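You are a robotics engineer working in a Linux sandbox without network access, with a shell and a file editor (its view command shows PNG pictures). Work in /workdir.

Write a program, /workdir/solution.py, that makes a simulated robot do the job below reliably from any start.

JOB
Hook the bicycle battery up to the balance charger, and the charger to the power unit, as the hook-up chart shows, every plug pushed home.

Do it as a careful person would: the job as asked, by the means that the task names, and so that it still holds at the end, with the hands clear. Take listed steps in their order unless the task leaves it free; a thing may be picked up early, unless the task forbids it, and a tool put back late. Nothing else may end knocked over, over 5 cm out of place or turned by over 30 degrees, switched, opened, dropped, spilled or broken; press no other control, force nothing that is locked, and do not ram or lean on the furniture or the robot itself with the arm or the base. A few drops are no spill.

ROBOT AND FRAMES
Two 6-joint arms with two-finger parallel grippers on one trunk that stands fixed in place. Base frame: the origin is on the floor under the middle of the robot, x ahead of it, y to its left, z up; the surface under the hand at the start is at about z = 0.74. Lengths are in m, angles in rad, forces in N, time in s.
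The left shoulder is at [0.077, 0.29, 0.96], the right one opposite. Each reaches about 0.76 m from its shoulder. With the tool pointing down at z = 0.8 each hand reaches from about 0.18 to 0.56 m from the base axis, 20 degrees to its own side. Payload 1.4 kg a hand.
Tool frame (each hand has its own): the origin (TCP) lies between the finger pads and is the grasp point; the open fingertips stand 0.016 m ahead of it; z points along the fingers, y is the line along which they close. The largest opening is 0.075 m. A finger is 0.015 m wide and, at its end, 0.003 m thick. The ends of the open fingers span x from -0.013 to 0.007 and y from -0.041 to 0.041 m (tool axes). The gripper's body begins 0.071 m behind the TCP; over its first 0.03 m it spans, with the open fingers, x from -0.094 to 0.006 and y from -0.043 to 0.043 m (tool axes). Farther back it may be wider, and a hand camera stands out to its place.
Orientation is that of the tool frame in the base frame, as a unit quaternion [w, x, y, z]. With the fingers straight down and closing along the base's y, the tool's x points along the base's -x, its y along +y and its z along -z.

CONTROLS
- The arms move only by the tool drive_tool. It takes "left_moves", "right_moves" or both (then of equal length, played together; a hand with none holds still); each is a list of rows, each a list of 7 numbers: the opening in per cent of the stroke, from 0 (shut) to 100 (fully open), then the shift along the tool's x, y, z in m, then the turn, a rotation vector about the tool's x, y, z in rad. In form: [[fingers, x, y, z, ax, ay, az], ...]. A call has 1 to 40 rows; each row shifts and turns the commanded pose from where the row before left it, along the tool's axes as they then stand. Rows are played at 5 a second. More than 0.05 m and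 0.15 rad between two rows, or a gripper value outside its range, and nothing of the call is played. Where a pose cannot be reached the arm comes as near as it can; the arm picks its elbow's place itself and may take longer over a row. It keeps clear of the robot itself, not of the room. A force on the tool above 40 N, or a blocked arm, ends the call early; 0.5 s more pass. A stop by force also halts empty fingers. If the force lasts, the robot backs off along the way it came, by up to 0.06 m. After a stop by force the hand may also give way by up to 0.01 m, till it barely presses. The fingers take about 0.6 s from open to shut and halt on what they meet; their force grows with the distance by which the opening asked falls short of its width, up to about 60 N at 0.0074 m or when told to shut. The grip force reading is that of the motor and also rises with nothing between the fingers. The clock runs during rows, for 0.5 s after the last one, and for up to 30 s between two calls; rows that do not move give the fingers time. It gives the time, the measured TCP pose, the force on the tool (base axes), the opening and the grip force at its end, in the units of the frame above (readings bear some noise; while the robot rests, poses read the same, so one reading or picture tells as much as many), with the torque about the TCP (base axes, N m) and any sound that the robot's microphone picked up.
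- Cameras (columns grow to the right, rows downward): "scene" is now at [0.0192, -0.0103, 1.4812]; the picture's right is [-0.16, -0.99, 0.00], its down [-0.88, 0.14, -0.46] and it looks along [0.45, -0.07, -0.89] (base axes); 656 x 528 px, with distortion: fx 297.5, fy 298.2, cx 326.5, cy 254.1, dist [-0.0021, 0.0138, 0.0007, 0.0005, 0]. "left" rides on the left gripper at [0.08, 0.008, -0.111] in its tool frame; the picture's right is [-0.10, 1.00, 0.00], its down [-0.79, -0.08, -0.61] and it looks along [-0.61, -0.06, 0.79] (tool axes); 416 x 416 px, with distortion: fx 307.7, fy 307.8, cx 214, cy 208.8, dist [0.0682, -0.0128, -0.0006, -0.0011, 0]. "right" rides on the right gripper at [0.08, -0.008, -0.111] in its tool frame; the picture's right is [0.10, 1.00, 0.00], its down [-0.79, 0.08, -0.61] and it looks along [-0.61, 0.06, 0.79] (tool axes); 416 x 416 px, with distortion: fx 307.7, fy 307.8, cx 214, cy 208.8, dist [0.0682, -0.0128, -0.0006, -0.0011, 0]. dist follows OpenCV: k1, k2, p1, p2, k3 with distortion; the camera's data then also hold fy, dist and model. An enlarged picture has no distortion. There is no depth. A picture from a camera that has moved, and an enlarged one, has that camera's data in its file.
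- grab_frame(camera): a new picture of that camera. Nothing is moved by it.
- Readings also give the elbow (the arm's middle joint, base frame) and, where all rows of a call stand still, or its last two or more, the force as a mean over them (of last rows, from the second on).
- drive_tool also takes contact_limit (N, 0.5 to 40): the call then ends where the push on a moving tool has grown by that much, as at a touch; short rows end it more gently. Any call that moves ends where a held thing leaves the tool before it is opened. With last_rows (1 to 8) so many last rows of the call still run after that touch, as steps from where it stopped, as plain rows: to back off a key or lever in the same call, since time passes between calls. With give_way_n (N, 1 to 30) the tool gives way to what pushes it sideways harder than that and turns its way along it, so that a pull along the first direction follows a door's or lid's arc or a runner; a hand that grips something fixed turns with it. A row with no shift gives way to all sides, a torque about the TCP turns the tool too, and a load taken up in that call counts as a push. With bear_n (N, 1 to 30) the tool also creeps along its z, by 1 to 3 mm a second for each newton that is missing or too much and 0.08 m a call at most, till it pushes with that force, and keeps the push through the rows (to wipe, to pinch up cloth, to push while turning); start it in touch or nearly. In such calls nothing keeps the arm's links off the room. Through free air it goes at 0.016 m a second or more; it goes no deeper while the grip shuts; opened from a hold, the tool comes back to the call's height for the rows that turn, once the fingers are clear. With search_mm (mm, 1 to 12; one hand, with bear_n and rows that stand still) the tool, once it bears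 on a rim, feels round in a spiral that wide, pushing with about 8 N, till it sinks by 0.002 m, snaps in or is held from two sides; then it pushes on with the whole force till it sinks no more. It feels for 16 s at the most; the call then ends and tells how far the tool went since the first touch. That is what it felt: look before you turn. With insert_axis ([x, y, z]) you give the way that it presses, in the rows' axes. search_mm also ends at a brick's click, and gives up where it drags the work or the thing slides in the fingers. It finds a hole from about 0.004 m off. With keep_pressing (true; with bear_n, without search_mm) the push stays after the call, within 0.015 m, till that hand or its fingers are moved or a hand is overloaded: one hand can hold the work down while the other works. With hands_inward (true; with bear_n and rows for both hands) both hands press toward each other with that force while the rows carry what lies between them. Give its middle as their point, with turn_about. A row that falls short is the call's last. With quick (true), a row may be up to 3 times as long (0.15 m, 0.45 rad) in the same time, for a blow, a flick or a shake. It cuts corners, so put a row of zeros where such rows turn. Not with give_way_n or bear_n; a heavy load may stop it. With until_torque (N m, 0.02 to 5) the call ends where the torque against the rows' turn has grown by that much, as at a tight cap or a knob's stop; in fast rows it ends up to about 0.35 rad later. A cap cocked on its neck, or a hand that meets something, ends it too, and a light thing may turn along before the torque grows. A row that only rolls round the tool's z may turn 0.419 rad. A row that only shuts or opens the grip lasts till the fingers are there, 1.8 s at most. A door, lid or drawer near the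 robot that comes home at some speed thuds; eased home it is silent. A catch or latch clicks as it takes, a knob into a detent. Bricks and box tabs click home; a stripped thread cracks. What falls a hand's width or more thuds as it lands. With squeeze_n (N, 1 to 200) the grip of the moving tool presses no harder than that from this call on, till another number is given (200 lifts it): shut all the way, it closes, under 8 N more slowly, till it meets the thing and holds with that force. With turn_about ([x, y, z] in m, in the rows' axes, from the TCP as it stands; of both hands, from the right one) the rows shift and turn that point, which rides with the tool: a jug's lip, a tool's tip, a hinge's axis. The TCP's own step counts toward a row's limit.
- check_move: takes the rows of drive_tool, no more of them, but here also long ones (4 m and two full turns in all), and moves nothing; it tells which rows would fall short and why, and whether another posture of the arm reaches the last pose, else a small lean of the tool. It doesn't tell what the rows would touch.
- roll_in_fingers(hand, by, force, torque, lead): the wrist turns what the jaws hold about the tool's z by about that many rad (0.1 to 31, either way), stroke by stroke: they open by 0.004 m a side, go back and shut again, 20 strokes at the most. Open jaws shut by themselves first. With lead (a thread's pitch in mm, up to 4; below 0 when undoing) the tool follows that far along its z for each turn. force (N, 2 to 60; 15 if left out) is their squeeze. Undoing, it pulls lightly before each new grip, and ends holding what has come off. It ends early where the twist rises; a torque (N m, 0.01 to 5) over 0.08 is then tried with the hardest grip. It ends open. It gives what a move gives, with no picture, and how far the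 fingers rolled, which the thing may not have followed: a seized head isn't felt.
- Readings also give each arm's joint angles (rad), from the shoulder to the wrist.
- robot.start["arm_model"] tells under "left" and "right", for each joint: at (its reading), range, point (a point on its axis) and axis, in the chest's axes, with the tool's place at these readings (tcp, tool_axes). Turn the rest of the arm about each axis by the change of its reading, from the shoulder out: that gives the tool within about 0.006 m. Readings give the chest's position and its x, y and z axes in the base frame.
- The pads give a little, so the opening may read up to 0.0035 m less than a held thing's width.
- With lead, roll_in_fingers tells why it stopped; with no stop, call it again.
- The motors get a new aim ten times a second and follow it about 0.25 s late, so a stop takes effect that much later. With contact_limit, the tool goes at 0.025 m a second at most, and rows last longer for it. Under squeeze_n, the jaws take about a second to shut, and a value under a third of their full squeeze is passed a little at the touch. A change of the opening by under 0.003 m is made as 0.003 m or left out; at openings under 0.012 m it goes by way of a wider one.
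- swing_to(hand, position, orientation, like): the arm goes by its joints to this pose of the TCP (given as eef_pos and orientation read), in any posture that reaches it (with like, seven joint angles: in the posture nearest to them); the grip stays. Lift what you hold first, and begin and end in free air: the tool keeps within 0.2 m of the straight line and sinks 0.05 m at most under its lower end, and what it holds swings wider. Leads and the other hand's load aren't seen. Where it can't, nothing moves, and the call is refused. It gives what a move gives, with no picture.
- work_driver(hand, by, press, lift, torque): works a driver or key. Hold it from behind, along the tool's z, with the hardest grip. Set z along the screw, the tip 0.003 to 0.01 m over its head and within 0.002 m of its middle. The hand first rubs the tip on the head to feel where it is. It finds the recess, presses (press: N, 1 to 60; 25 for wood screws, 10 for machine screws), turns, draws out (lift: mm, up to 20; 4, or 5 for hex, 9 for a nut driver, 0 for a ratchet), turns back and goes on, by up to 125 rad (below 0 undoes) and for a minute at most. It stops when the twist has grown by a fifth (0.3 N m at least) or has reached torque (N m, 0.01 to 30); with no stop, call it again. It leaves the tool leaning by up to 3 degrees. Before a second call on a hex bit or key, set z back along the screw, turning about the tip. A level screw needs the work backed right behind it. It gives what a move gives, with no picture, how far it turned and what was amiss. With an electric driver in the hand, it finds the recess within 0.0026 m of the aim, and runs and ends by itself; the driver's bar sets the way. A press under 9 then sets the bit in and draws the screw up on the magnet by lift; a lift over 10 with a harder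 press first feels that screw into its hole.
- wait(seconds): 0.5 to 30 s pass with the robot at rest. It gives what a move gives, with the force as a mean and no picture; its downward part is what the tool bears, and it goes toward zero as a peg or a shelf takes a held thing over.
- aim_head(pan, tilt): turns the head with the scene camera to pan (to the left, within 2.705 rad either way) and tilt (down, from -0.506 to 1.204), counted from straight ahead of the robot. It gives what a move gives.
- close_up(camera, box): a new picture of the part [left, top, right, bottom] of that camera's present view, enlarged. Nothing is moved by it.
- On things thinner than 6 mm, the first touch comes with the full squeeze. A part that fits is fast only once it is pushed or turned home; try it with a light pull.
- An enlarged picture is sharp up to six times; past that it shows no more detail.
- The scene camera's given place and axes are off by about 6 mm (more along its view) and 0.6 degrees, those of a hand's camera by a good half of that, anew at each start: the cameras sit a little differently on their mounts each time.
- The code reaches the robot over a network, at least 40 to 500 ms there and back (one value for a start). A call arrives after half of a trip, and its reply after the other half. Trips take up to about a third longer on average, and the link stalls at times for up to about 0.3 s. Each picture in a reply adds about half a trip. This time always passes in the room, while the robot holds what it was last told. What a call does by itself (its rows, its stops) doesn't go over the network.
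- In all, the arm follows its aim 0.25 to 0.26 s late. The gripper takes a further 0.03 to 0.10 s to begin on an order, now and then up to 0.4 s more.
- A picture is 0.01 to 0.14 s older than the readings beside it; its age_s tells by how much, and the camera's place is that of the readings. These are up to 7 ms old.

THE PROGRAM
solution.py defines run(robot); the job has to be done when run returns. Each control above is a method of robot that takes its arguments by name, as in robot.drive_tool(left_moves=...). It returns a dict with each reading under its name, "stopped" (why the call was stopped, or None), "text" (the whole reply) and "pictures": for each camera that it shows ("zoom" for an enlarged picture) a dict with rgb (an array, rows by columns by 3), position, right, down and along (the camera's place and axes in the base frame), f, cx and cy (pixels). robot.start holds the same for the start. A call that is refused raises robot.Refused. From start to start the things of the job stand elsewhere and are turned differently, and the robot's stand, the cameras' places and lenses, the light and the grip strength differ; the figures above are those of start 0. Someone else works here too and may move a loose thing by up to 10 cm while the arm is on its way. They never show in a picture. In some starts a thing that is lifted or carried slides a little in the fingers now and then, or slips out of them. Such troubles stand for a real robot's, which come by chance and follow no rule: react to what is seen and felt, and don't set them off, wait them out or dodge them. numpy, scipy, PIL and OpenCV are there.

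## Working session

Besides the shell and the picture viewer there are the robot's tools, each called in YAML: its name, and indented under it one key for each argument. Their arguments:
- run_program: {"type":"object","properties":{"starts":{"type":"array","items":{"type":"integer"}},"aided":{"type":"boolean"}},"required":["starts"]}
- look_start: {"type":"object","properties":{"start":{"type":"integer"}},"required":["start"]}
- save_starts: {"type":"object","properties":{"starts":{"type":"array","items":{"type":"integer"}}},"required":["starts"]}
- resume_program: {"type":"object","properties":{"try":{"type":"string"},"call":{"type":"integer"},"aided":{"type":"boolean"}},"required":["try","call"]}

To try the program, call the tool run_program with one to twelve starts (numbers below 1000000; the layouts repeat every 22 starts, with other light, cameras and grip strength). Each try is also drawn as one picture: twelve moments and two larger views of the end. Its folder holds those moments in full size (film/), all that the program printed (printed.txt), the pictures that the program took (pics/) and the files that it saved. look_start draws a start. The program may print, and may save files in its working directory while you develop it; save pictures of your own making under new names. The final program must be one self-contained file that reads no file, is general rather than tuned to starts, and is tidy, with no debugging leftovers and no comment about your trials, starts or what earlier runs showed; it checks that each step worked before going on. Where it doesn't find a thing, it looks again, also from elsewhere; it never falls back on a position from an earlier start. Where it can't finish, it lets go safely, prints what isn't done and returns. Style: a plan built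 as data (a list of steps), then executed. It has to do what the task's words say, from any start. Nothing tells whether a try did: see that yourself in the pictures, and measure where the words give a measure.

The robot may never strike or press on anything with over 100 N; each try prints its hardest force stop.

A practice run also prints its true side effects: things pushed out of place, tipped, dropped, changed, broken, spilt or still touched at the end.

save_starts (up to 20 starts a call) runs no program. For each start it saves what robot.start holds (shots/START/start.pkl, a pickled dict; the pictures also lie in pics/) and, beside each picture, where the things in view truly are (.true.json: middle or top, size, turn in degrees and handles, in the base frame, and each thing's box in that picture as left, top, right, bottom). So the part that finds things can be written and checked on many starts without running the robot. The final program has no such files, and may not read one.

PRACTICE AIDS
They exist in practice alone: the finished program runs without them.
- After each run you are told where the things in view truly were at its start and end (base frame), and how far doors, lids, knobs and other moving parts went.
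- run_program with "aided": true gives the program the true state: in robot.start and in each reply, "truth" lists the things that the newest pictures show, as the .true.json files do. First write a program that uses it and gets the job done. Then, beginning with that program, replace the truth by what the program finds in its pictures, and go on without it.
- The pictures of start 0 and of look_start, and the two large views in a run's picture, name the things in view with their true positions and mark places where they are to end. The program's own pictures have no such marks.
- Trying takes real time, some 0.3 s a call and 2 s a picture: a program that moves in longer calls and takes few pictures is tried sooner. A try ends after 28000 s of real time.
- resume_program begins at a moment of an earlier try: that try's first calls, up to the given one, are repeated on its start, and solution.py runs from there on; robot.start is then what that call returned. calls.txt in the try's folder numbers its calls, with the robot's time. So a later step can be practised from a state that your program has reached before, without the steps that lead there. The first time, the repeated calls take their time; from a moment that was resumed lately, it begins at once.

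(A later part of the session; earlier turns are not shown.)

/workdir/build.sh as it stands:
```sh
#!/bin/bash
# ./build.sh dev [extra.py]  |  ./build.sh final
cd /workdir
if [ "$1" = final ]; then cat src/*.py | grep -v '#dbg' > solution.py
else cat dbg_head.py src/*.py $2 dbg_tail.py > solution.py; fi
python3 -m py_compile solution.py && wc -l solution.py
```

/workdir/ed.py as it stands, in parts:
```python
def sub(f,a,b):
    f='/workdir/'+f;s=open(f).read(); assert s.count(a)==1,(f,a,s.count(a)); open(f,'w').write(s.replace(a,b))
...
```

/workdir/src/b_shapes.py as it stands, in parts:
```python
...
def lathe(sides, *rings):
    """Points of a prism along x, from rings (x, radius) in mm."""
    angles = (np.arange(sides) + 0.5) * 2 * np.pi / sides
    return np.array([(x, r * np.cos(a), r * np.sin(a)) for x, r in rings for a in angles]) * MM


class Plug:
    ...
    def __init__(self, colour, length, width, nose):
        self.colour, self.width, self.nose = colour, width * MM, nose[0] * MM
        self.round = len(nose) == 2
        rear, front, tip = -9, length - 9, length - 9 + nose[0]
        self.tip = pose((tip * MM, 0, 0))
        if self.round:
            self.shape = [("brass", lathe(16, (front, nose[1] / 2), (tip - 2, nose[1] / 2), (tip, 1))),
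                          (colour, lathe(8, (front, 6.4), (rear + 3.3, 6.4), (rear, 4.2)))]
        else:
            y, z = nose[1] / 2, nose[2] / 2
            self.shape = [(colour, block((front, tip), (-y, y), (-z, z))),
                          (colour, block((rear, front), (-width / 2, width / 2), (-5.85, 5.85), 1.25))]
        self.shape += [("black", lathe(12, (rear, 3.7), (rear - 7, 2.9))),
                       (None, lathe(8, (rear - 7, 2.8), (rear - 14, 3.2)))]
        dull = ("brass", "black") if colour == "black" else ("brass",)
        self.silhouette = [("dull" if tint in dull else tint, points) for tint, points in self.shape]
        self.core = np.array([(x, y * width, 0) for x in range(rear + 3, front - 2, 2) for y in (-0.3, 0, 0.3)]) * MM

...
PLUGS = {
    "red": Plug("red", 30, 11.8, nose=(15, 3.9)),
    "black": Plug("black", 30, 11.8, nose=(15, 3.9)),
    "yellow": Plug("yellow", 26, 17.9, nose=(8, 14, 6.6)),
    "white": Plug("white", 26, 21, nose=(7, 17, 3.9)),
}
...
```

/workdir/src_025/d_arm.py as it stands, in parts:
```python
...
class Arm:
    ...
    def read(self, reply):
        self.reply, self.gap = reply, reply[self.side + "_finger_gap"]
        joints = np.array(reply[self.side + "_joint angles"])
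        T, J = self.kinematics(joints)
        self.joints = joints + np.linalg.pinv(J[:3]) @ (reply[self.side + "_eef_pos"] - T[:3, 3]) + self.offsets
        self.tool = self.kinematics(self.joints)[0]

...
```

```bash
cd /workdir && cat src/g_job.py; cat dbg_head.py dbg_tail.py; cat th2.py; cat ed.py
```

```text
# ---------------------------------------------------------------- the job

BATTERY_SIDE = [("battery", "yellow"), ("charger", "yellow"), ("battery", "white"), ("charger", "white")]
POWER_SIDE = [("charger", "black"), ("power unit", "black"), ("charger", "red"), ("power unit", "red")]
HEAD_AIMS = [(0.05, 1.0), (0.3, 0.9), (-0.2, 1.1)]
BENCH_PARTS = [(0.44, 0.04, 0.65), (0.44, 0.3, 0.25), (0.44, -0.22, 0.25), (0.38, 0.02, 0.25)]     # x, y, radius
ATTEMPTS = 3            # at each step of the plan
MOVES = 12              # of plugs, in one attempt at connecting leads


class Job:
    def __init__(self, robot):
        self.robot, self.head = robot, Camera(robot, "scene")
        self.hands = {side: Hand(robot, side) for side in PARKING}
        self.head_aim, self.head_place, self.seen = None, None, None
        self.tries, self.pushed_home = collections.Counter(), set()

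    def raise_arm(self, side):
        hand = self.hands[side]
        hand.move(hand_pose((*hand.tool[:2, 3], PARKING[side][2, 3]), 0, 15 * DEG), PARKING[side])

    def look(self, wanted=()):
        """Surveys the bench with both hands parked; looks from elsewhere where something is missing."""
        for hand in self.hands.values():
            hand.park()
        for aim, least in zip(HEAD_AIMS, (0.62, 0.55, 0.45)):
            if aim != self.head_aim:
                self.robot.aim_head(pan=aim[0], tilt=aim[1])
                self.head_aim = aim
                self.head_place = camera_pose(self.robot.grab_frame(camera="scene")["pictures"]["scene"])
                self.head.balance(self.head.view(self.head_place, (0.4, 0.05, BENCH), 0.15))
            views = [self.head.view(self.head_place, (x, y, BENCH), radius) for x, y, radius in BENCH_PARTS]
            try:
                self.seen = Survey(views, least, self.seen)
            except Trouble:
                if aim == HEAD_AIMS[-1]:
                    raise
                continue
            if all(key in self.seen.plugs for key in wanted):
                return

    def calibrate(self, side):
        """Finds where this hand's camera sits, then, from the charger, how its joints read."""
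        hand, charger = self.hands[side], DEVICES["charger"]
        device, socket = self.seen.devices["charger"], charger.sockets["red" if side == "left" else "white"]
        hand.opening, mounts = 50 * MM, []
        for x, y in ((-0.13, 0), (-0.13, 0.03), (-0.15, -0.03)):
            hand.move(device @ socket @ hand_pose((x, y, 0.07), 0, 10 * DEG))
            mounts.append(hand.find_mount())
            if mounts[-1][0] > 0.85:
                break
        share, mount = max(mounts, key=first)
        if share < 0.6:
            raise Trouble("the fingertips are not to be seen")
        hand.mount = mount
        hand.move(device @ socket @ hand_pose((-0.08, 0, 0.06), 0, 32 * DEG))
        hand.correct(device @ inverse(hand.find_device(charger.shape, device, socket, 0.15)) @ hand.tool)
        DBG.p("offsets", hand.offsets / DEG)  #dbg
        hand.park()

    def choose_grip(self, key, to_socket):
        """The best hand and grasp for a plug, the room for the fingers, and where it is to be laid, if anywhere."""
        seen, plug, T, home = self.seen, PLUGS[key[1]], self.seen.plugs[key], self.seen.home(key)
        ways = [(0, tilt, 0, home) for tilt in (30, 35, 25, 38, 20) if to_socket]
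        if key in seen.loose:
            ways += [(0.4 + 0.2 * rank + share, tilt, shift * MM, place @ pose(turn=(0, 0, share * yaw_of(T))))
                     for rank, (_, place) in enumerate(seen.free_places(key)[:2])
                     for tilt in (30, 38, 15, 0) for shift in (0, 6, 12) for share in (0, 0.5)]
        options = []
        for (extra, tilt, shift, goal), hand in itertools.product(ways, self.hands.values()):
            kind = (key, hand.side, shift, goal is home)
            space = seen.finger_room(key, shift)
            stretch = max(np.linalg.norm(end[:2, 3] - hand.model["point"][0, :2]) for end in (T, goal))
            cost = extra + 0.3 * lack(space, 10 * MM) + abs(tilt - 31) / 150 + stretch + 0.15 * self.tries[kind]
            options.append((cost, kind, hand, grasp_pose(tilt * DEG, shift), space, goal))
        for cost, kind, hand, grasp, space, goal in sorted(options, key=first):
            if (min(seen.clearance(end @ grasp, plug.width + 10 * MM) for end in (T, goal)) > 4 * MM
                    and hand.reaches(raised(T @ grasp, 45 * MM), pose((-16 * MM, 0, -5 * MM)) @ T @ grasp, goal @ grasp)):
                self.tries[kind] += 1
                DBG.p("CHOICE", kind, "tilt", np.arcsin(grasp[0, 2]) / DEG, "cost", cost, "space", space * 1e3, T[:2, 3] * 1e3, yaw_of(T) / DEG, "->", goal[:2, 3] * 1e3)  #dbg
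                return hand, grasp, space, None if goal is home else goal
        raise Trouble(f"no hand can get at the {plug.colour} plug")

    def shift_plug(self, key, to_socket):
        """Takes the plug that is meant for a socket into it, or to a free place."""
        seen, plug = self.seen, PLUGS[key[1]]
        self.tries[key, to_socket] += 1
        hand, grasp, space, place = self.choose_grip(key, to_socket)
        insertion = Insertion(hand, seen.shape_of(key[0]), seen.devices[key[0]], DEVICES[key[0]].sockets[key[1]])
        if key in seen.loose:
            self.pushed_home.discard(key)
            hand.take(plug, seen.plugs[key], grasp, np.clip(space - 5 * MM, 3 * MM, 6 * MM))
            if place is not None:
                hand.lay(place, over=seen.twists(key) > 0)
                return
            home = self.plug_in(key, insertion)
        else:
            insertion.take_hold(plug, min(seen.depths[key], plug.nose), grasp)
            home = insertion.push_home(PUSHES[:4] if key in self.pushed_home else PUSHES)
        if home:
            self.pushed_home.add(key)
        hand.let_go()

    def plug_in(self, key, insertion):
        """Takes a plug from the bench into its socket. Tells whether it went home."""
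        hand = insertion.hand
        hand.carry(insertion.show_place() @ hand.held)
        insertion.look(130 * MM)
        for rise in (0, 0, 1.2 * MM, -1.2 * MM):
            insertion.inspect()
            tool = self.seen.home(key) @ inverse(hand.held)
            DBG.p("clearance", self.seen.clearance(tool, hand.plug.width) * 1e3)  #dbg
            if self.seen.clearance(tool, hand.plug.width) < 0 or -tool[2, 2] < np.cos(46 * DEG):
                raise Trouble(f"the {key[1]} plug sits askew in the fingers")
            if insertion.enter(rise) and insertion.push_home(PUSHES):
                return True
            DBG.p("MISSED")  #dbg
            if not insertion.back_off():
                return False
        raise Trouble(f"the {key[1]} plug does not go in")

    def handles(self, key):
        """The plugs by which the leads that lie on this one can be lifted off it, the nearest first."""
        seen = self.seen
        near = sorted((distance(T, seen.plugs[key]), other) for other, T in seen.loose.items()
                      if other[1] in seen.touching(key) and not seen.touching(other) and not self.tries[other, False])
        return [other for way, other in near if way < 0.125]

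    def in_the_way(self, key):
        """The plugs to be laid aside before this one goes to its socket; it may be one of them itself."""
        seen = self.seen
        if key not in seen.loose:
            return []
        crossed = [seen.end_towards(colour, key[1]) for colour in seen.twisted_by(key, seen.home(key))]
        buried = [other for other, space in seen.rooms_after(key, seen.home(key)).items() if space < 14 * MM]
        others = [other for other in crossed + buried if other in seen.loose and self.tries[other, False] < 3]
        return self.handles(key) + ([key] if seen.touching(key) and not self.tries[key, False] else []) + others

    def untwisting_move(self, key, keys):
        """A twisted plug goes over the other lead; its twin first makes room for it if need be."""
        seen, twin = self.seen, self.seen.twin(key)
        if key in keys and not self.in_the_way(key):
            return key, True
        DBG.p("untwist", key, seen.free_places(key)[0][0])  #dbg
        cramped = seen.twists(key) == 1 and seen.free_places(key)[0][0] > 3
        return twin if cramped and twin in seen.loose and not self.tries[twin, False] else key, False

    def next_move(self, keys):
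        """A plug, and whether it goes to its socket. Twists are undone first; then, of these plugs,
        the one with least in its way has its turn."""
        seen = self.seen

        def effort(key):
            return (len(self.in_the_way(key)) + len(seen.touching(key)) + 0.3 * self.tries[key, True]
                    + lack(seen.finger_room(key), 10 * MM) + distance(seen.plugs[key], seen.home(key)))

        DBG.p("efforts", [(k[0][0] + k[1][0], round(float(effort(k)), 2)) for k in keys])  #dbg
        for key in seen.loose:
            if seen.twists(key) and self.tries[key, True] + self.tries[key, False] < 3:
                return self.untwisting_move(key, keys)
        if not keys:
            raise Trouble("a plug is not to be seen")
        key = min(keys, key=effort)
        for other in self.in_the_way(key):
            if seen.touching(other) or distance(seen.free_places(other)[0][1], seen.plugs[other]) > 15 * MM:
                return (self.handles(other) + [other])[0], False
        return key, True

    def undone(self, sockets):
        """Those of these sockets whose plug has not been both pushed home and seen to be so."""
        return [key for key in sockets if not (key in self.pushed_home and self.seen.is_home(key))]

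    def connect(self, sockets):
        """Moves plug after plug till the head's camera shows one home in each of these sockets."""
        for _ in range(MOVES):
            keys = self.undone(sockets)
            if not keys:
                return
            if not self.attempt(self.shift_plug, *self.next_move([key for key in keys if key in self.seen.plugs])):
                self.release()
            self.look(sockets)
        if self.undone(sockets):
            raise Trouble("not every plug is home yet")

    def release(self):
        """Opens the fingers; a plug that is not in a socket is laid down first."""
        for hand in self.hands.values():
            hand.sag = np.zeros(7)
            if hand.plug and hand.gap > 5 * MM and not hand.lodged:
                T = hand.tool @ hand.held
                front = min(device[0, 3] for device in self.seen.devices.values())
                self.attempt(hand.lay, flat(min(T[0, 3], front - 60 * MM), T[1, 3], PLUG_HEIGHT, yaw_of(T)))
            if hand.opening == 0:
                self.attempt(hand.let_go)

    def attempt(self, action, *arguments):
        try:
            action(*arguments)
        except (Trouble, self.robot.Refused) as trouble:
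            print(f"{action.__name__}: {trouble}")
            DBG.p("TROUBLE", action.__name__, trouble)  #dbg
            return False
        return True

    def execute(self, plan):
        """Takes the steps in turn, each till it has worked; gives up at one that doesn't."""
        for step in plan:
            DBG.p("STEP", step[0].__name__, *step[1:])  #dbg
            for _ in range(ATTEMPTS):
                if self.attempt(*step):
                    break
                self.release()
                self.attempt(self.look)
            else:
                return


def run(robot):
    job = Job(robot)
    plan = [
        (job.raise_arm, "left"),
        (job.raise_arm, "right"),
        (job.look,),
        (job.calibrate, "left"),
        (job.calibrate, "right"),
        (job.look, BATTERY_SIDE),
        (job.connect, BATTERY_SIDE),
        (job.connect, BATTERY_SIDE + POWER_SIDE[:1]),       # the plug next to the battery's leads
        (job.connect, BATTERY_SIDE + POWER_SIDE),
    ]
    job.execute(plan)
    undone = [f"{colour} lead to the {name}" for name, colour in job.undone(BATTERY_SIDE + POWER_SIDE)]
    print("Not done: " + ", ".join(undone) if undone else "All eight plugs are home.")
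import pickle as _pk, numpy as _np, time as _time
_np.set_printoptions(precision=2,suppress=True,linewidth=220)
class _DBG:
    def __init__(s): s.log=[];s.lines=[];s.t=0;s.n=0;s.k=0
    def p(s,*a): s.lines.append('[%d %.0f] '%(s.n,s.t)+' '.join(('%.2f'%x if isinstance(x,(float,_np.floating)) else str(x)) for x in a))
    def drive(s,arm,aim,n):
        r=arm.reply;s.t=r['time_s']
        s.log.append(('drive',arm.side,aim,arm.tool,arm.joints,n,{k:v for k,v in r.items() if k not in('pictures',)}))
        extra=[l for l in r['text'].split('\n') if not l.startswith(('time_s','left_','right_','chest','head pan','left joints','right joints','stops so far','stopped in'))]
        if extra or r['stopped']: s.p('   TEXT',r['stopped'],extra)
    def rec(s,*a): s.log.append(a)
    def show(s,v,items,txt='',curves=()):
        g=135/_np.percentile(v.rgb,80);im=_np.clip(v.rgb*g,0,255).astype(_np.uint8)
        im[v.covered>0]=(im[v.covered>0]*.8+(0,0,30)).astype(_np.uint8)
        for (shape,T),col in zip(items,[(0,255,0),(255,0,255),(0,255,255)]*9):
            _,px,n,t=v.outline(shape,T,4)
            for u,w in px.round().astype(int):
                if 0<=u<im.shape[1] and 0<=w<im.shape[0]: im[w,u]=col
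        for c,col in zip(curves,[(255,255,0),(0,255,255),(255,0,0),(0,0,255)]*9):
            for p in v.project(c).round().astype(int): cv2.circle(im,tuple(map(int,p)),2,col,-1)
        cv2.putText(im,'%d %s'%(s.n,txt),(3,14),0,.45,(255,255,0),1)
        s.log.append(('img',s.n,txt,cv2.imencode('.jpg',im[:,:,::-1],[1,92])[1]))
    def wrap(s,robot):
        class W:
            def __getattr__(w,k):
                f=getattr(robot,k)
                if k in('start','Refused'): return f
                def g(**a):
                    s.n+=1;r=f(**a)
                    if k in('close_up','grab_frame'):
                        s.truth=r.get('truth');s.log.append(('pic',s.n,a,{c:{x:y for x,y in p.items() if x!='rgb'} for c,p in r['pictures'].items()},s.truth))
                    return r
                return g
        return W()
    def save(s):
        _pk.dump(s.log,open('log.pkl','wb'));open('notes.txt','w').write('\n'.join(s.lines)+'\n')
DBG=_DBG()
_run=run
def run(robot):
    try: _run(DBG.wrap(robot))
    finally: DBG.save()
"""offline held test on bananas: tip error at the last look before the snap"""
from lib import *
import lib,re,os
num=lambda l,i=2:np.array([float(x) for x in l.split('[')[i].split(']')[0].split()])
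P6=lambda v:pose(v[:3]*MM,v[3:]*DEG)
if not os.path.exists('/tmp/held.pkl'):
  C=[]
  for run in sorted(d[5:] for d in glob.glob('runs/02[045]*')):
    mounts={};gains={};tip=None
    for l in open(f'runs/{run}/notes.txt'):
        n=int(l[1:].split()[0])
        if 'STEP calibrate' in l: side=l.split()[-1]
        if '] fingers ' in l:
            mounts[side]=inverse(pose(num(l)*MM))@MOUNT[side]
            p=loadpic(run,n)['rgb'];gains[side]=120/np.median(p[:p.shape[0]//2].reshape(-1,3),0)
        elif 'CHOICE' in l: m=re.search(r"', '(\w+)'\), '(\w+)', (\S+), .* tilt (\S+)",l);c,side,sh,tilt=m[1],m[2],float(m[3]),float(m[4]);dev=l.split("'")[1][0];pic=None
        elif 'grasp miss' in l: old=held=inverse(pose(num(l)[:3]*(MM,0,0))@grasp_pose(tilt*DEG,sh))
        elif '] held ' in l: prev=old;old=prev@P6(num(l));hl=l;pic=pic or (n,float(l.split()[-1])*MM)
        elif 'SLID' in l: old=prev@P6(num(hl,3))
        elif ' tip ' in l: tip=num(l)
        elif 'snap' in l and pic and c in('red','black') and tip[0]>5:
            p=loadpic(run,pic[0]);C.append((run,pic,dev,c,{**p,'rgb':np.float32(p['rgb']*gains[side])},mounts[side],held,P6(tip)@inverse(old@PLUGS[c].tip),tip))
  pickle.dump(C,open('/tmp/held.pkl','wb'))
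def M(c=0,r=2,e=1,rear=3.3):
    for k in ('red','black'):
        S=PLUGS[k].silhouette;S[0]=(S[0][0],lathe(16,(21,1.95),(36-r,1.95),(36,e)));S[1]=(S[1][0],lathe(8,(21-c,6.4),(rear-9,6.4),(-9,4.2)))
SH=collections.defaultdict(list);ims=[];exec(os.environ.get("X",""));R=collections.defaultdict(list)
for run,pic,dev,c,p,mount,held,tool,tip in pickle.load(open('/tmp/held.pkl','rb')):
    h=Hand.__new__(Hand);h.tool=np.eye(4);h.mount=mount;h.plug=PLUGS[c];h.held=held;h.gap=pic[1]
    class C: view=staticmethod(lambda place,*a:mkview(p,place))
    h.camera=C
    if '-v' in sys.argv and dev+c=='cblack': lib.DBG=type('D',(),dict(p=lambda *a:0,show=lambda s,v,it,t:ims.append(overlay(v,[(*it[0],(0,255,0))],2,run)[200:680,260:560])))()
    else: lib.DBG=type('D',(),dict(p=lambda *a:0,show=lambda s,v,it,t:SH[dev+c].append(float(t.split()[1]))))()
    try: h.find_held()
    except Trouble as e: print(run,pic,e)
    R[dev+c].append(np.r_[tip[:3],(tool@h.held@h.plug.tip)[:3,3]*1e3])
np.set_printoptions(precision=2,suppress=True,linewidth=200)
for k,v in sorted(R.items()):
    v=np.array(v)
    if '-b' in sys.argv: np.save(f'/tmp/base_{k}.npy',v)
    b=np.load(f'/tmp/base_{k}.npy');v[:,3:]+=b[:,:3]-b[:,3:]
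    for nm,w in (('old',v[:,:3]),('new',v[:,3:]))['-n' in sys.argv:]: print(k,'%.2f'%np.mean(SH[k] or [0]),'mean',w.mean(0),'sd',w.std(0),'min',w.min(0),'max',w.max(0))
if ims: mont(ims[-18:],6,w=300)
def sub(f,a,b):
    f='/workdir/'+f;s=open(f).read(); assert s.count(a)==1,(f,a,s.count(a)); open(f,'w').write(s.replace(a,b))
def cut(f,a,b,new):
    f='/workdir/'+f;s=open(f).read(); assert s.count(a)==1,(f,a,s.count(a)); i=s.index(a);j=s.index(b,i+1) if b else len(s); open(f,'w').write(s[:i]+new+s[j:])
```

```bash
cd /workdir && cat lib.py | head -30; cat >> /tmp/x.py <<'E'
E
python3 - <<'E'
s=open('th2.py').read()
if 'def CH(' not in s:
    s=s.replace("SH=collections","def CH(c,r):\n    for k in ('red','black'):\n        S=PLUGS[k].silhouette;S[1]=(S[1][0],lathe(8,(21,r),(21-c,6.4),(-5.7,6.4),(-9,4.2)))\nSH=collections",1)
    open('th2.py','w').write(s)
E
for x in "M(0)" "M(0.8)" "CH(1.2,5.2)" "CH(1.5,4.2)" "CH(3.3,4.2)"; do echo $x; X="$x" python3 th2.py -n; done
```

```text
import glob
for _f in sorted(glob.glob('/workdir/src/*.py')): exec(compile(open(_f).read(),_f,'exec'))
from dev import *
def overlay(v,items,scale=1,txt=''):
    im=bright(v.rgb); im[v.covered>0]=(im[v.covered>0]*.7+(0,0,40)).astype(np.uint8)
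    im=cv2.resize(im,None,fx=scale,fy=scale,interpolation=cv2.INTER_CUBIC)
    for shape,T,col in items:
        _,px,n,t=v.outline(shape,T,4)
        for p in px[v.shows(px)]:
            u,w=((p+.5)*scale-.5).round().astype(int); im[w,u]=col
            if scale>1: im[w:w+2,u:u+2]=col
    cv2.putText(im,txt,(3,14),0,.45,(255,255,0),1)
    return im
def mkview(p,cam=None): return View(p['rgb'],p['f'],(p['cx'],p['cy']),camera_pose(p) if cam is None else cam)
MOUNT={'left':np.array([[-0.0972, -0.7867, -0.6097, 0.0803], [0.9953, -0.0769, -0.0595, 0.0078], [-0.0001, -0.6125, 0.7904, -0.1107], [0.0, 0.0, 0.0, 1.0]]),'right':np.array([[0.0974, -0.7867, -0.6096, 0.0803], [0.9952, 0.0772, 0.0594, -0.0078], [0.0003, -0.6125, 0.7905, -0.1103], [0.0, 0.0, 0.0, 1.0]])}
for _m in MOUNT.values(): _m[:3,:3]=Rot.from_matrix(_m[:3,:3]).as_matrix()
DN={'green power unit':'power unit','blue balance charger':'charger','grey bicycle battery':'battery'}
def true_dev(t): return pose((*t['centre'][:2],.74),(0,0,np.radians(t['yaw']+90)))@pose((-.05,0,0))
def true_plug(t):
    k=PLUGS[t['name'].split()[0]]
    return pose(t['centre'],(0,0,np.radians(t['yaw']+90)))@pose(((k.length-k.nose)/2,0,0))
class _Nil:
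    def __getattr__(s,k): return lambda *a,**k:None
DBG=_Nil()
def fake_arm(side,s=0):
    class R: start=pickle.load(open(f'/workdir/shots/{s}/start.pkl','rb'))
    return Arm(R,side)
import json
import functools
@functools.lru_cache
M(0)
cblack 0.58 mean [11.14  0.08 -0.43] sd [1.65 0.11 0.6 ] min [ 6.4  -0.14 -1.52] max [13.66  0.34  0.97]
cred 0.74 mean [11.4  -0.08 -0.32] sd [1.11 0.1  0.33] min [ 9.86 -0.28 -1.17] max [15.1   0.14  0.24]
pblack 0.62 mean [11.92  0.06 -0.6 ] sd [1.11 0.32 0.28] min [ 9.89 -0.52 -1.2 ] max [14.6   1.03  0.04]
pred 0.75 mean [10.93  0.16 -0.04] sd [1.24 0.28 0.49] min [ 8.05 -0.68 -1.25] max [14.89  1.04  1.19]
M(0.8)
cblack 0.69 mean [11.66  0.11 -0.11] sd [1.45 0.15 0.68] min [ 7.9  -0.12 -1.65] max [13.74  0.72  2.04]
cred 0.81 mean [11.59 -0.01  0.19] sd [1.09 0.11 0.35] min [10.13 -0.26 -0.77] max [15.12  0.23  0.73]
pblack 0.67 mean [11.85  0.12 -0.03] sd [1.18 0.34 0.48] min [ 9.36 -0.49 -0.98] max [13.84  1.1   1.22]
pred 0.76 mean [11.18  0.19  0.31] sd [1.52 0.3  0.55] min [ 8.24 -0.63 -0.89] max [14.98  1.09  1.54]
CH(1.2,5.2)
cblack 0.70 mean [11.94  0.1  -0.2 ] sd [1.33 0.15 0.77] min [ 8.68 -0.16 -1.97] max [14.5   0.66  1.77]
cred 0.80 mean [11.78 -0.01  0.32] sd [1.41 0.12 0.43] min [10.27 -0.33 -1.38] max [18.01  0.24  0.86]
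pblack 0.67 mean [11.97  0.13  0.05] sd [1.09 0.34 0.44] min [ 9.91 -0.48 -1.03] max [13.58  1.09  1.38]
pred 0.75 mean [11.06  0.22  0.55] sd [1.54 0.3  0.56] min [ 5.97 -0.61 -0.7 ] max [15.03  1.17  2.03]
CH(1.5,4.2)
cblack 0.67 mean [12.45  0.07 -0.41] sd [1.35 0.15 0.79] min [ 9.18 -0.19 -2.19] max [15.05  0.61  1.57]
cred 0.76 mean [11.86  0.01  0.51] sd [1.41 0.12 0.43] min [10.37 -0.3  -1.22] max [18.08  0.25  1.  ]
pblack 0.67 mean [12.18  0.13  0.06] sd [1.17 0.34 0.48] min [10.19 -0.46 -1.22] max [14.2   1.11  1.23]
pred 0.74 mean [11.15  0.24  0.69] sd [1.53 0.3  0.56] min [ 6.08 -0.59 -0.55] max [15.06  1.19  2.15]
CH(3.3,4.2)
cblack 0.62 mean [15.31 -0.05 -1.62] sd [1.85 0.19 1.18] min [ 9.89 -0.38 -3.66] max [18.54  0.39  2.01]
cred 0.64 mean [12.4   0.15  1.74] sd [1.38 0.15 0.48] min [10.89 -0.18 -0.21] max [18.48  0.43  2.29]
pblack 0.59 mean [13.37  0.14  0.13] sd [1.69 0.36 0.91] min [10.3  -0.45 -1.95] max [16.8   1.17  1.58]
pred 0.67 mean [11.69  0.36  1.63] sd [1.48 0.29 0.55] min [ 6.82 -0.45  0.39] max [15.3   1.24  2.96]
```

```bash
cd /workdir && PYTHONPATH=. python3 - <<'E'
from ed import *
sub('src/b_shapes.py',"lathe(8, (front, 6.4), (rear + 3.3, 6.4)","lathe(8, (front - 0.7, 6.4), (rear + 3.3, 6.4)")
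E
ls runs | head -30; ls runs/001*/ runs/001*/pics | head -40
```

```text
003_start0
004_start0
005_start0
006_start0
007_start0
007_start1
007_start10
007_start2
007_start3
007_start4
007_start5
007_start6
007_start7
007_start8
007_start9
008_start0
008_start1
009_start0
009_start1
010_start1
011_start1
012_start0
012_start1
013_start1
014_start1
015_start0
015_start1
016_start0
016_start1
016_start2ls: cannot access 'runs/001*/': No such file or directory
ls: cannot access 'runs/001*/pics': No such file or directory
```

View /workdir/start0/pics/000_scene.png

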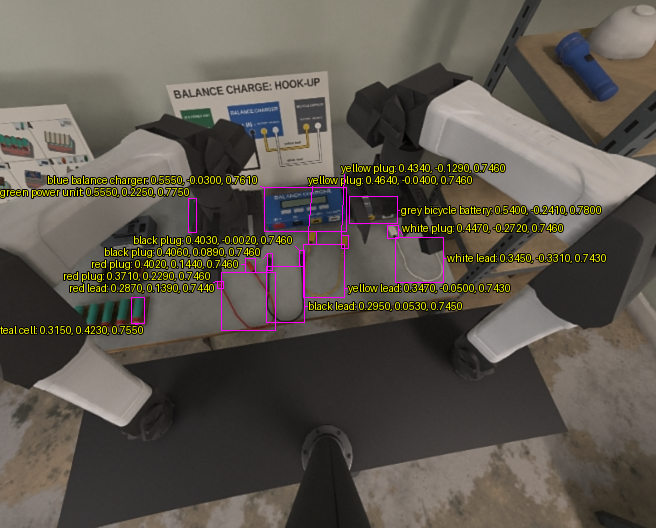

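```bash
cd /workdir && ls runs/003_start0/pics runs/004_start0/pics | head -50; cat mont.py
```

```text
runs/003_start0/pics:
000_left.json
000_left.png
000_right.json
000_right.png
000_scene.json
000_scene.png
003_scene.json
003_scene.png
004_zoom.json
004_zoom.png
005_zoom.json
005_zoom.png
006_zoom.json
006_zoom.png
007_zoom.json
007_zoom.png
008_zoom.json
008_zoom.png
009_zoom.json
009_zoom.png
010_zoom.json
010_zoom.png
011_zoom.json
011_zoom.png

runs/004_start0/pics:
000_left.json
000_left.png
000_right.json
000_right.png
000_scene.json
000_scene.png
002_left.json
002_left.png
063_left.json
063_left.png
064_zoom.json
064_zoom.png
066_left.json
066_left.png
067_zoom.json
067_zoom.png
069_left.json
069_left.png
070_zoom.json
070_zoom.png
073_left.json
073_left.png
075_left.json
import sys,cv2,numpy as np,os
# usage: mont.py out cols width files...
out,cols,w=sys.argv[1],int(sys.argv[2]),int(sys.argv[3])
ims=[]
for f in sys.argv[4:]:
    im=cv2.imread(f); h=int(im.shape[0]*w/im.shape[1]); im=cv2.resize(im,(w,h),interpolation=cv2.INTER_AREA if w<im.shape[1] else cv2.INTER_CUBIC)
    cv2.putText(im,os.path.basename(f)[:-4],(3,14),0,0.45,(0,255,255),1); ims.append(im)
H=max(i.shape[0] for i in ims)
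ims=[np.vstack([i,np.zeros((H-i.shape[0],w,3),np.uint8)]) for i in ims]
while len(ims)%cols: ims.append(np.zeros_like(ims[0]))
cv2.imwrite(out,np.vstack([np.hstack(ims[i:i+cols]) for i in range(0,len(ims),cols)]))
```

```bash
cd /workdir && python3 mont.py v/a.png 4 330 runs/003_start0/pics/0*_zoom.png
```

```text
(no output)
```

View /workdir/v/a.png

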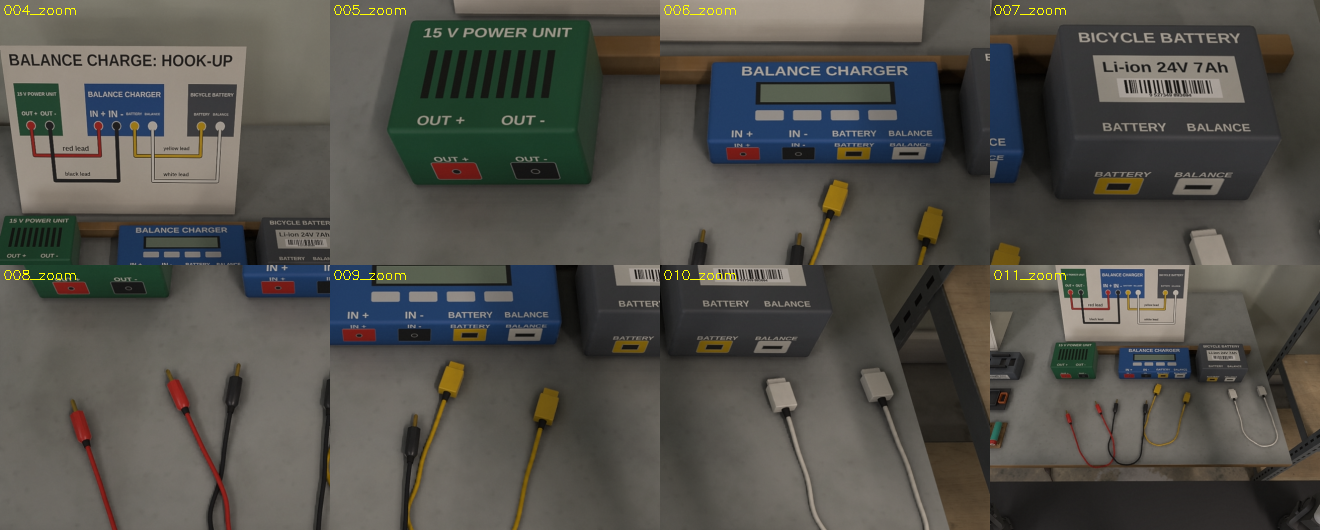

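```bash
cd /workdir && ./build.sh dev && cp -r src src_026 && grep -h "SLID\|TROUBLE" runs/02[0-5]*/notes.txt | sed 's/^\[[^]]*\] //' | sort | uniq -c
```

```text
1378 solution.py
     44 SLID
      3 TROUBLE connect not every plug is home yet
      4 TROUBLE connect the left arm did not get there
      1 TROUBLE lay stopped in row 12 (left hand): the force on the tool passed its limit at 43 N (the readings are from after the stop); the commanded pose is now the measured one
      2 TROUBLE lay the left arm did not get there
      1 TROUBLE lay the right arm did not get there
      1 TROUBLE look the left arm did not get there
      2 TROUBLE shift_plug stopped in row 1 (left hand): the force on the tool passed its limit at 40 N (the readings are from after the stop); the commanded pose is now the measured one
      1 TROUBLE shift_plug stopped in row 2 (right hand): the force on the tool passed its limit at 44 N (the readings are from after the stop); the commanded pose is now the measured one
      6 TROUBLE shift_plug stopped in row 3 (left hand): the arm was blocked; the commanded pose is now the measured one
      1 TROUBLE shift_plug stopped in row 3 (right hand): the arm was blocked; the commanded pose is now the measured one
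      3 TROUBLE shift_plug stopped in row 4 (left hand): the arm was blocked; the commanded pose is now the measured one
      1 TROUBLE shift_plug stopped in row 4 (right hand): the force on the tool passed its limit at 40 N (the readings are from after the stop); the commanded pose is now the measured one
      1 TROUBLE shift_plug stopped in row 4 (right hand): the held thing left the tool; the commanded pose is now the measured one
      5 TROUBLE shift_plug the black plug is not where it was seen
      1 TROUBLE shift_plug the fingers do not get round the white plug
      3 TROUBLE shift_plug the fingers do not get round the yellow plug
      5 TROUBLE shift_plug the left arm did not get there
     25 TROUBLE shift_plug the yellow plug is not where it was seen
      1 TROUBLE shift_plug the yellow plug sits askew in the fingers
```

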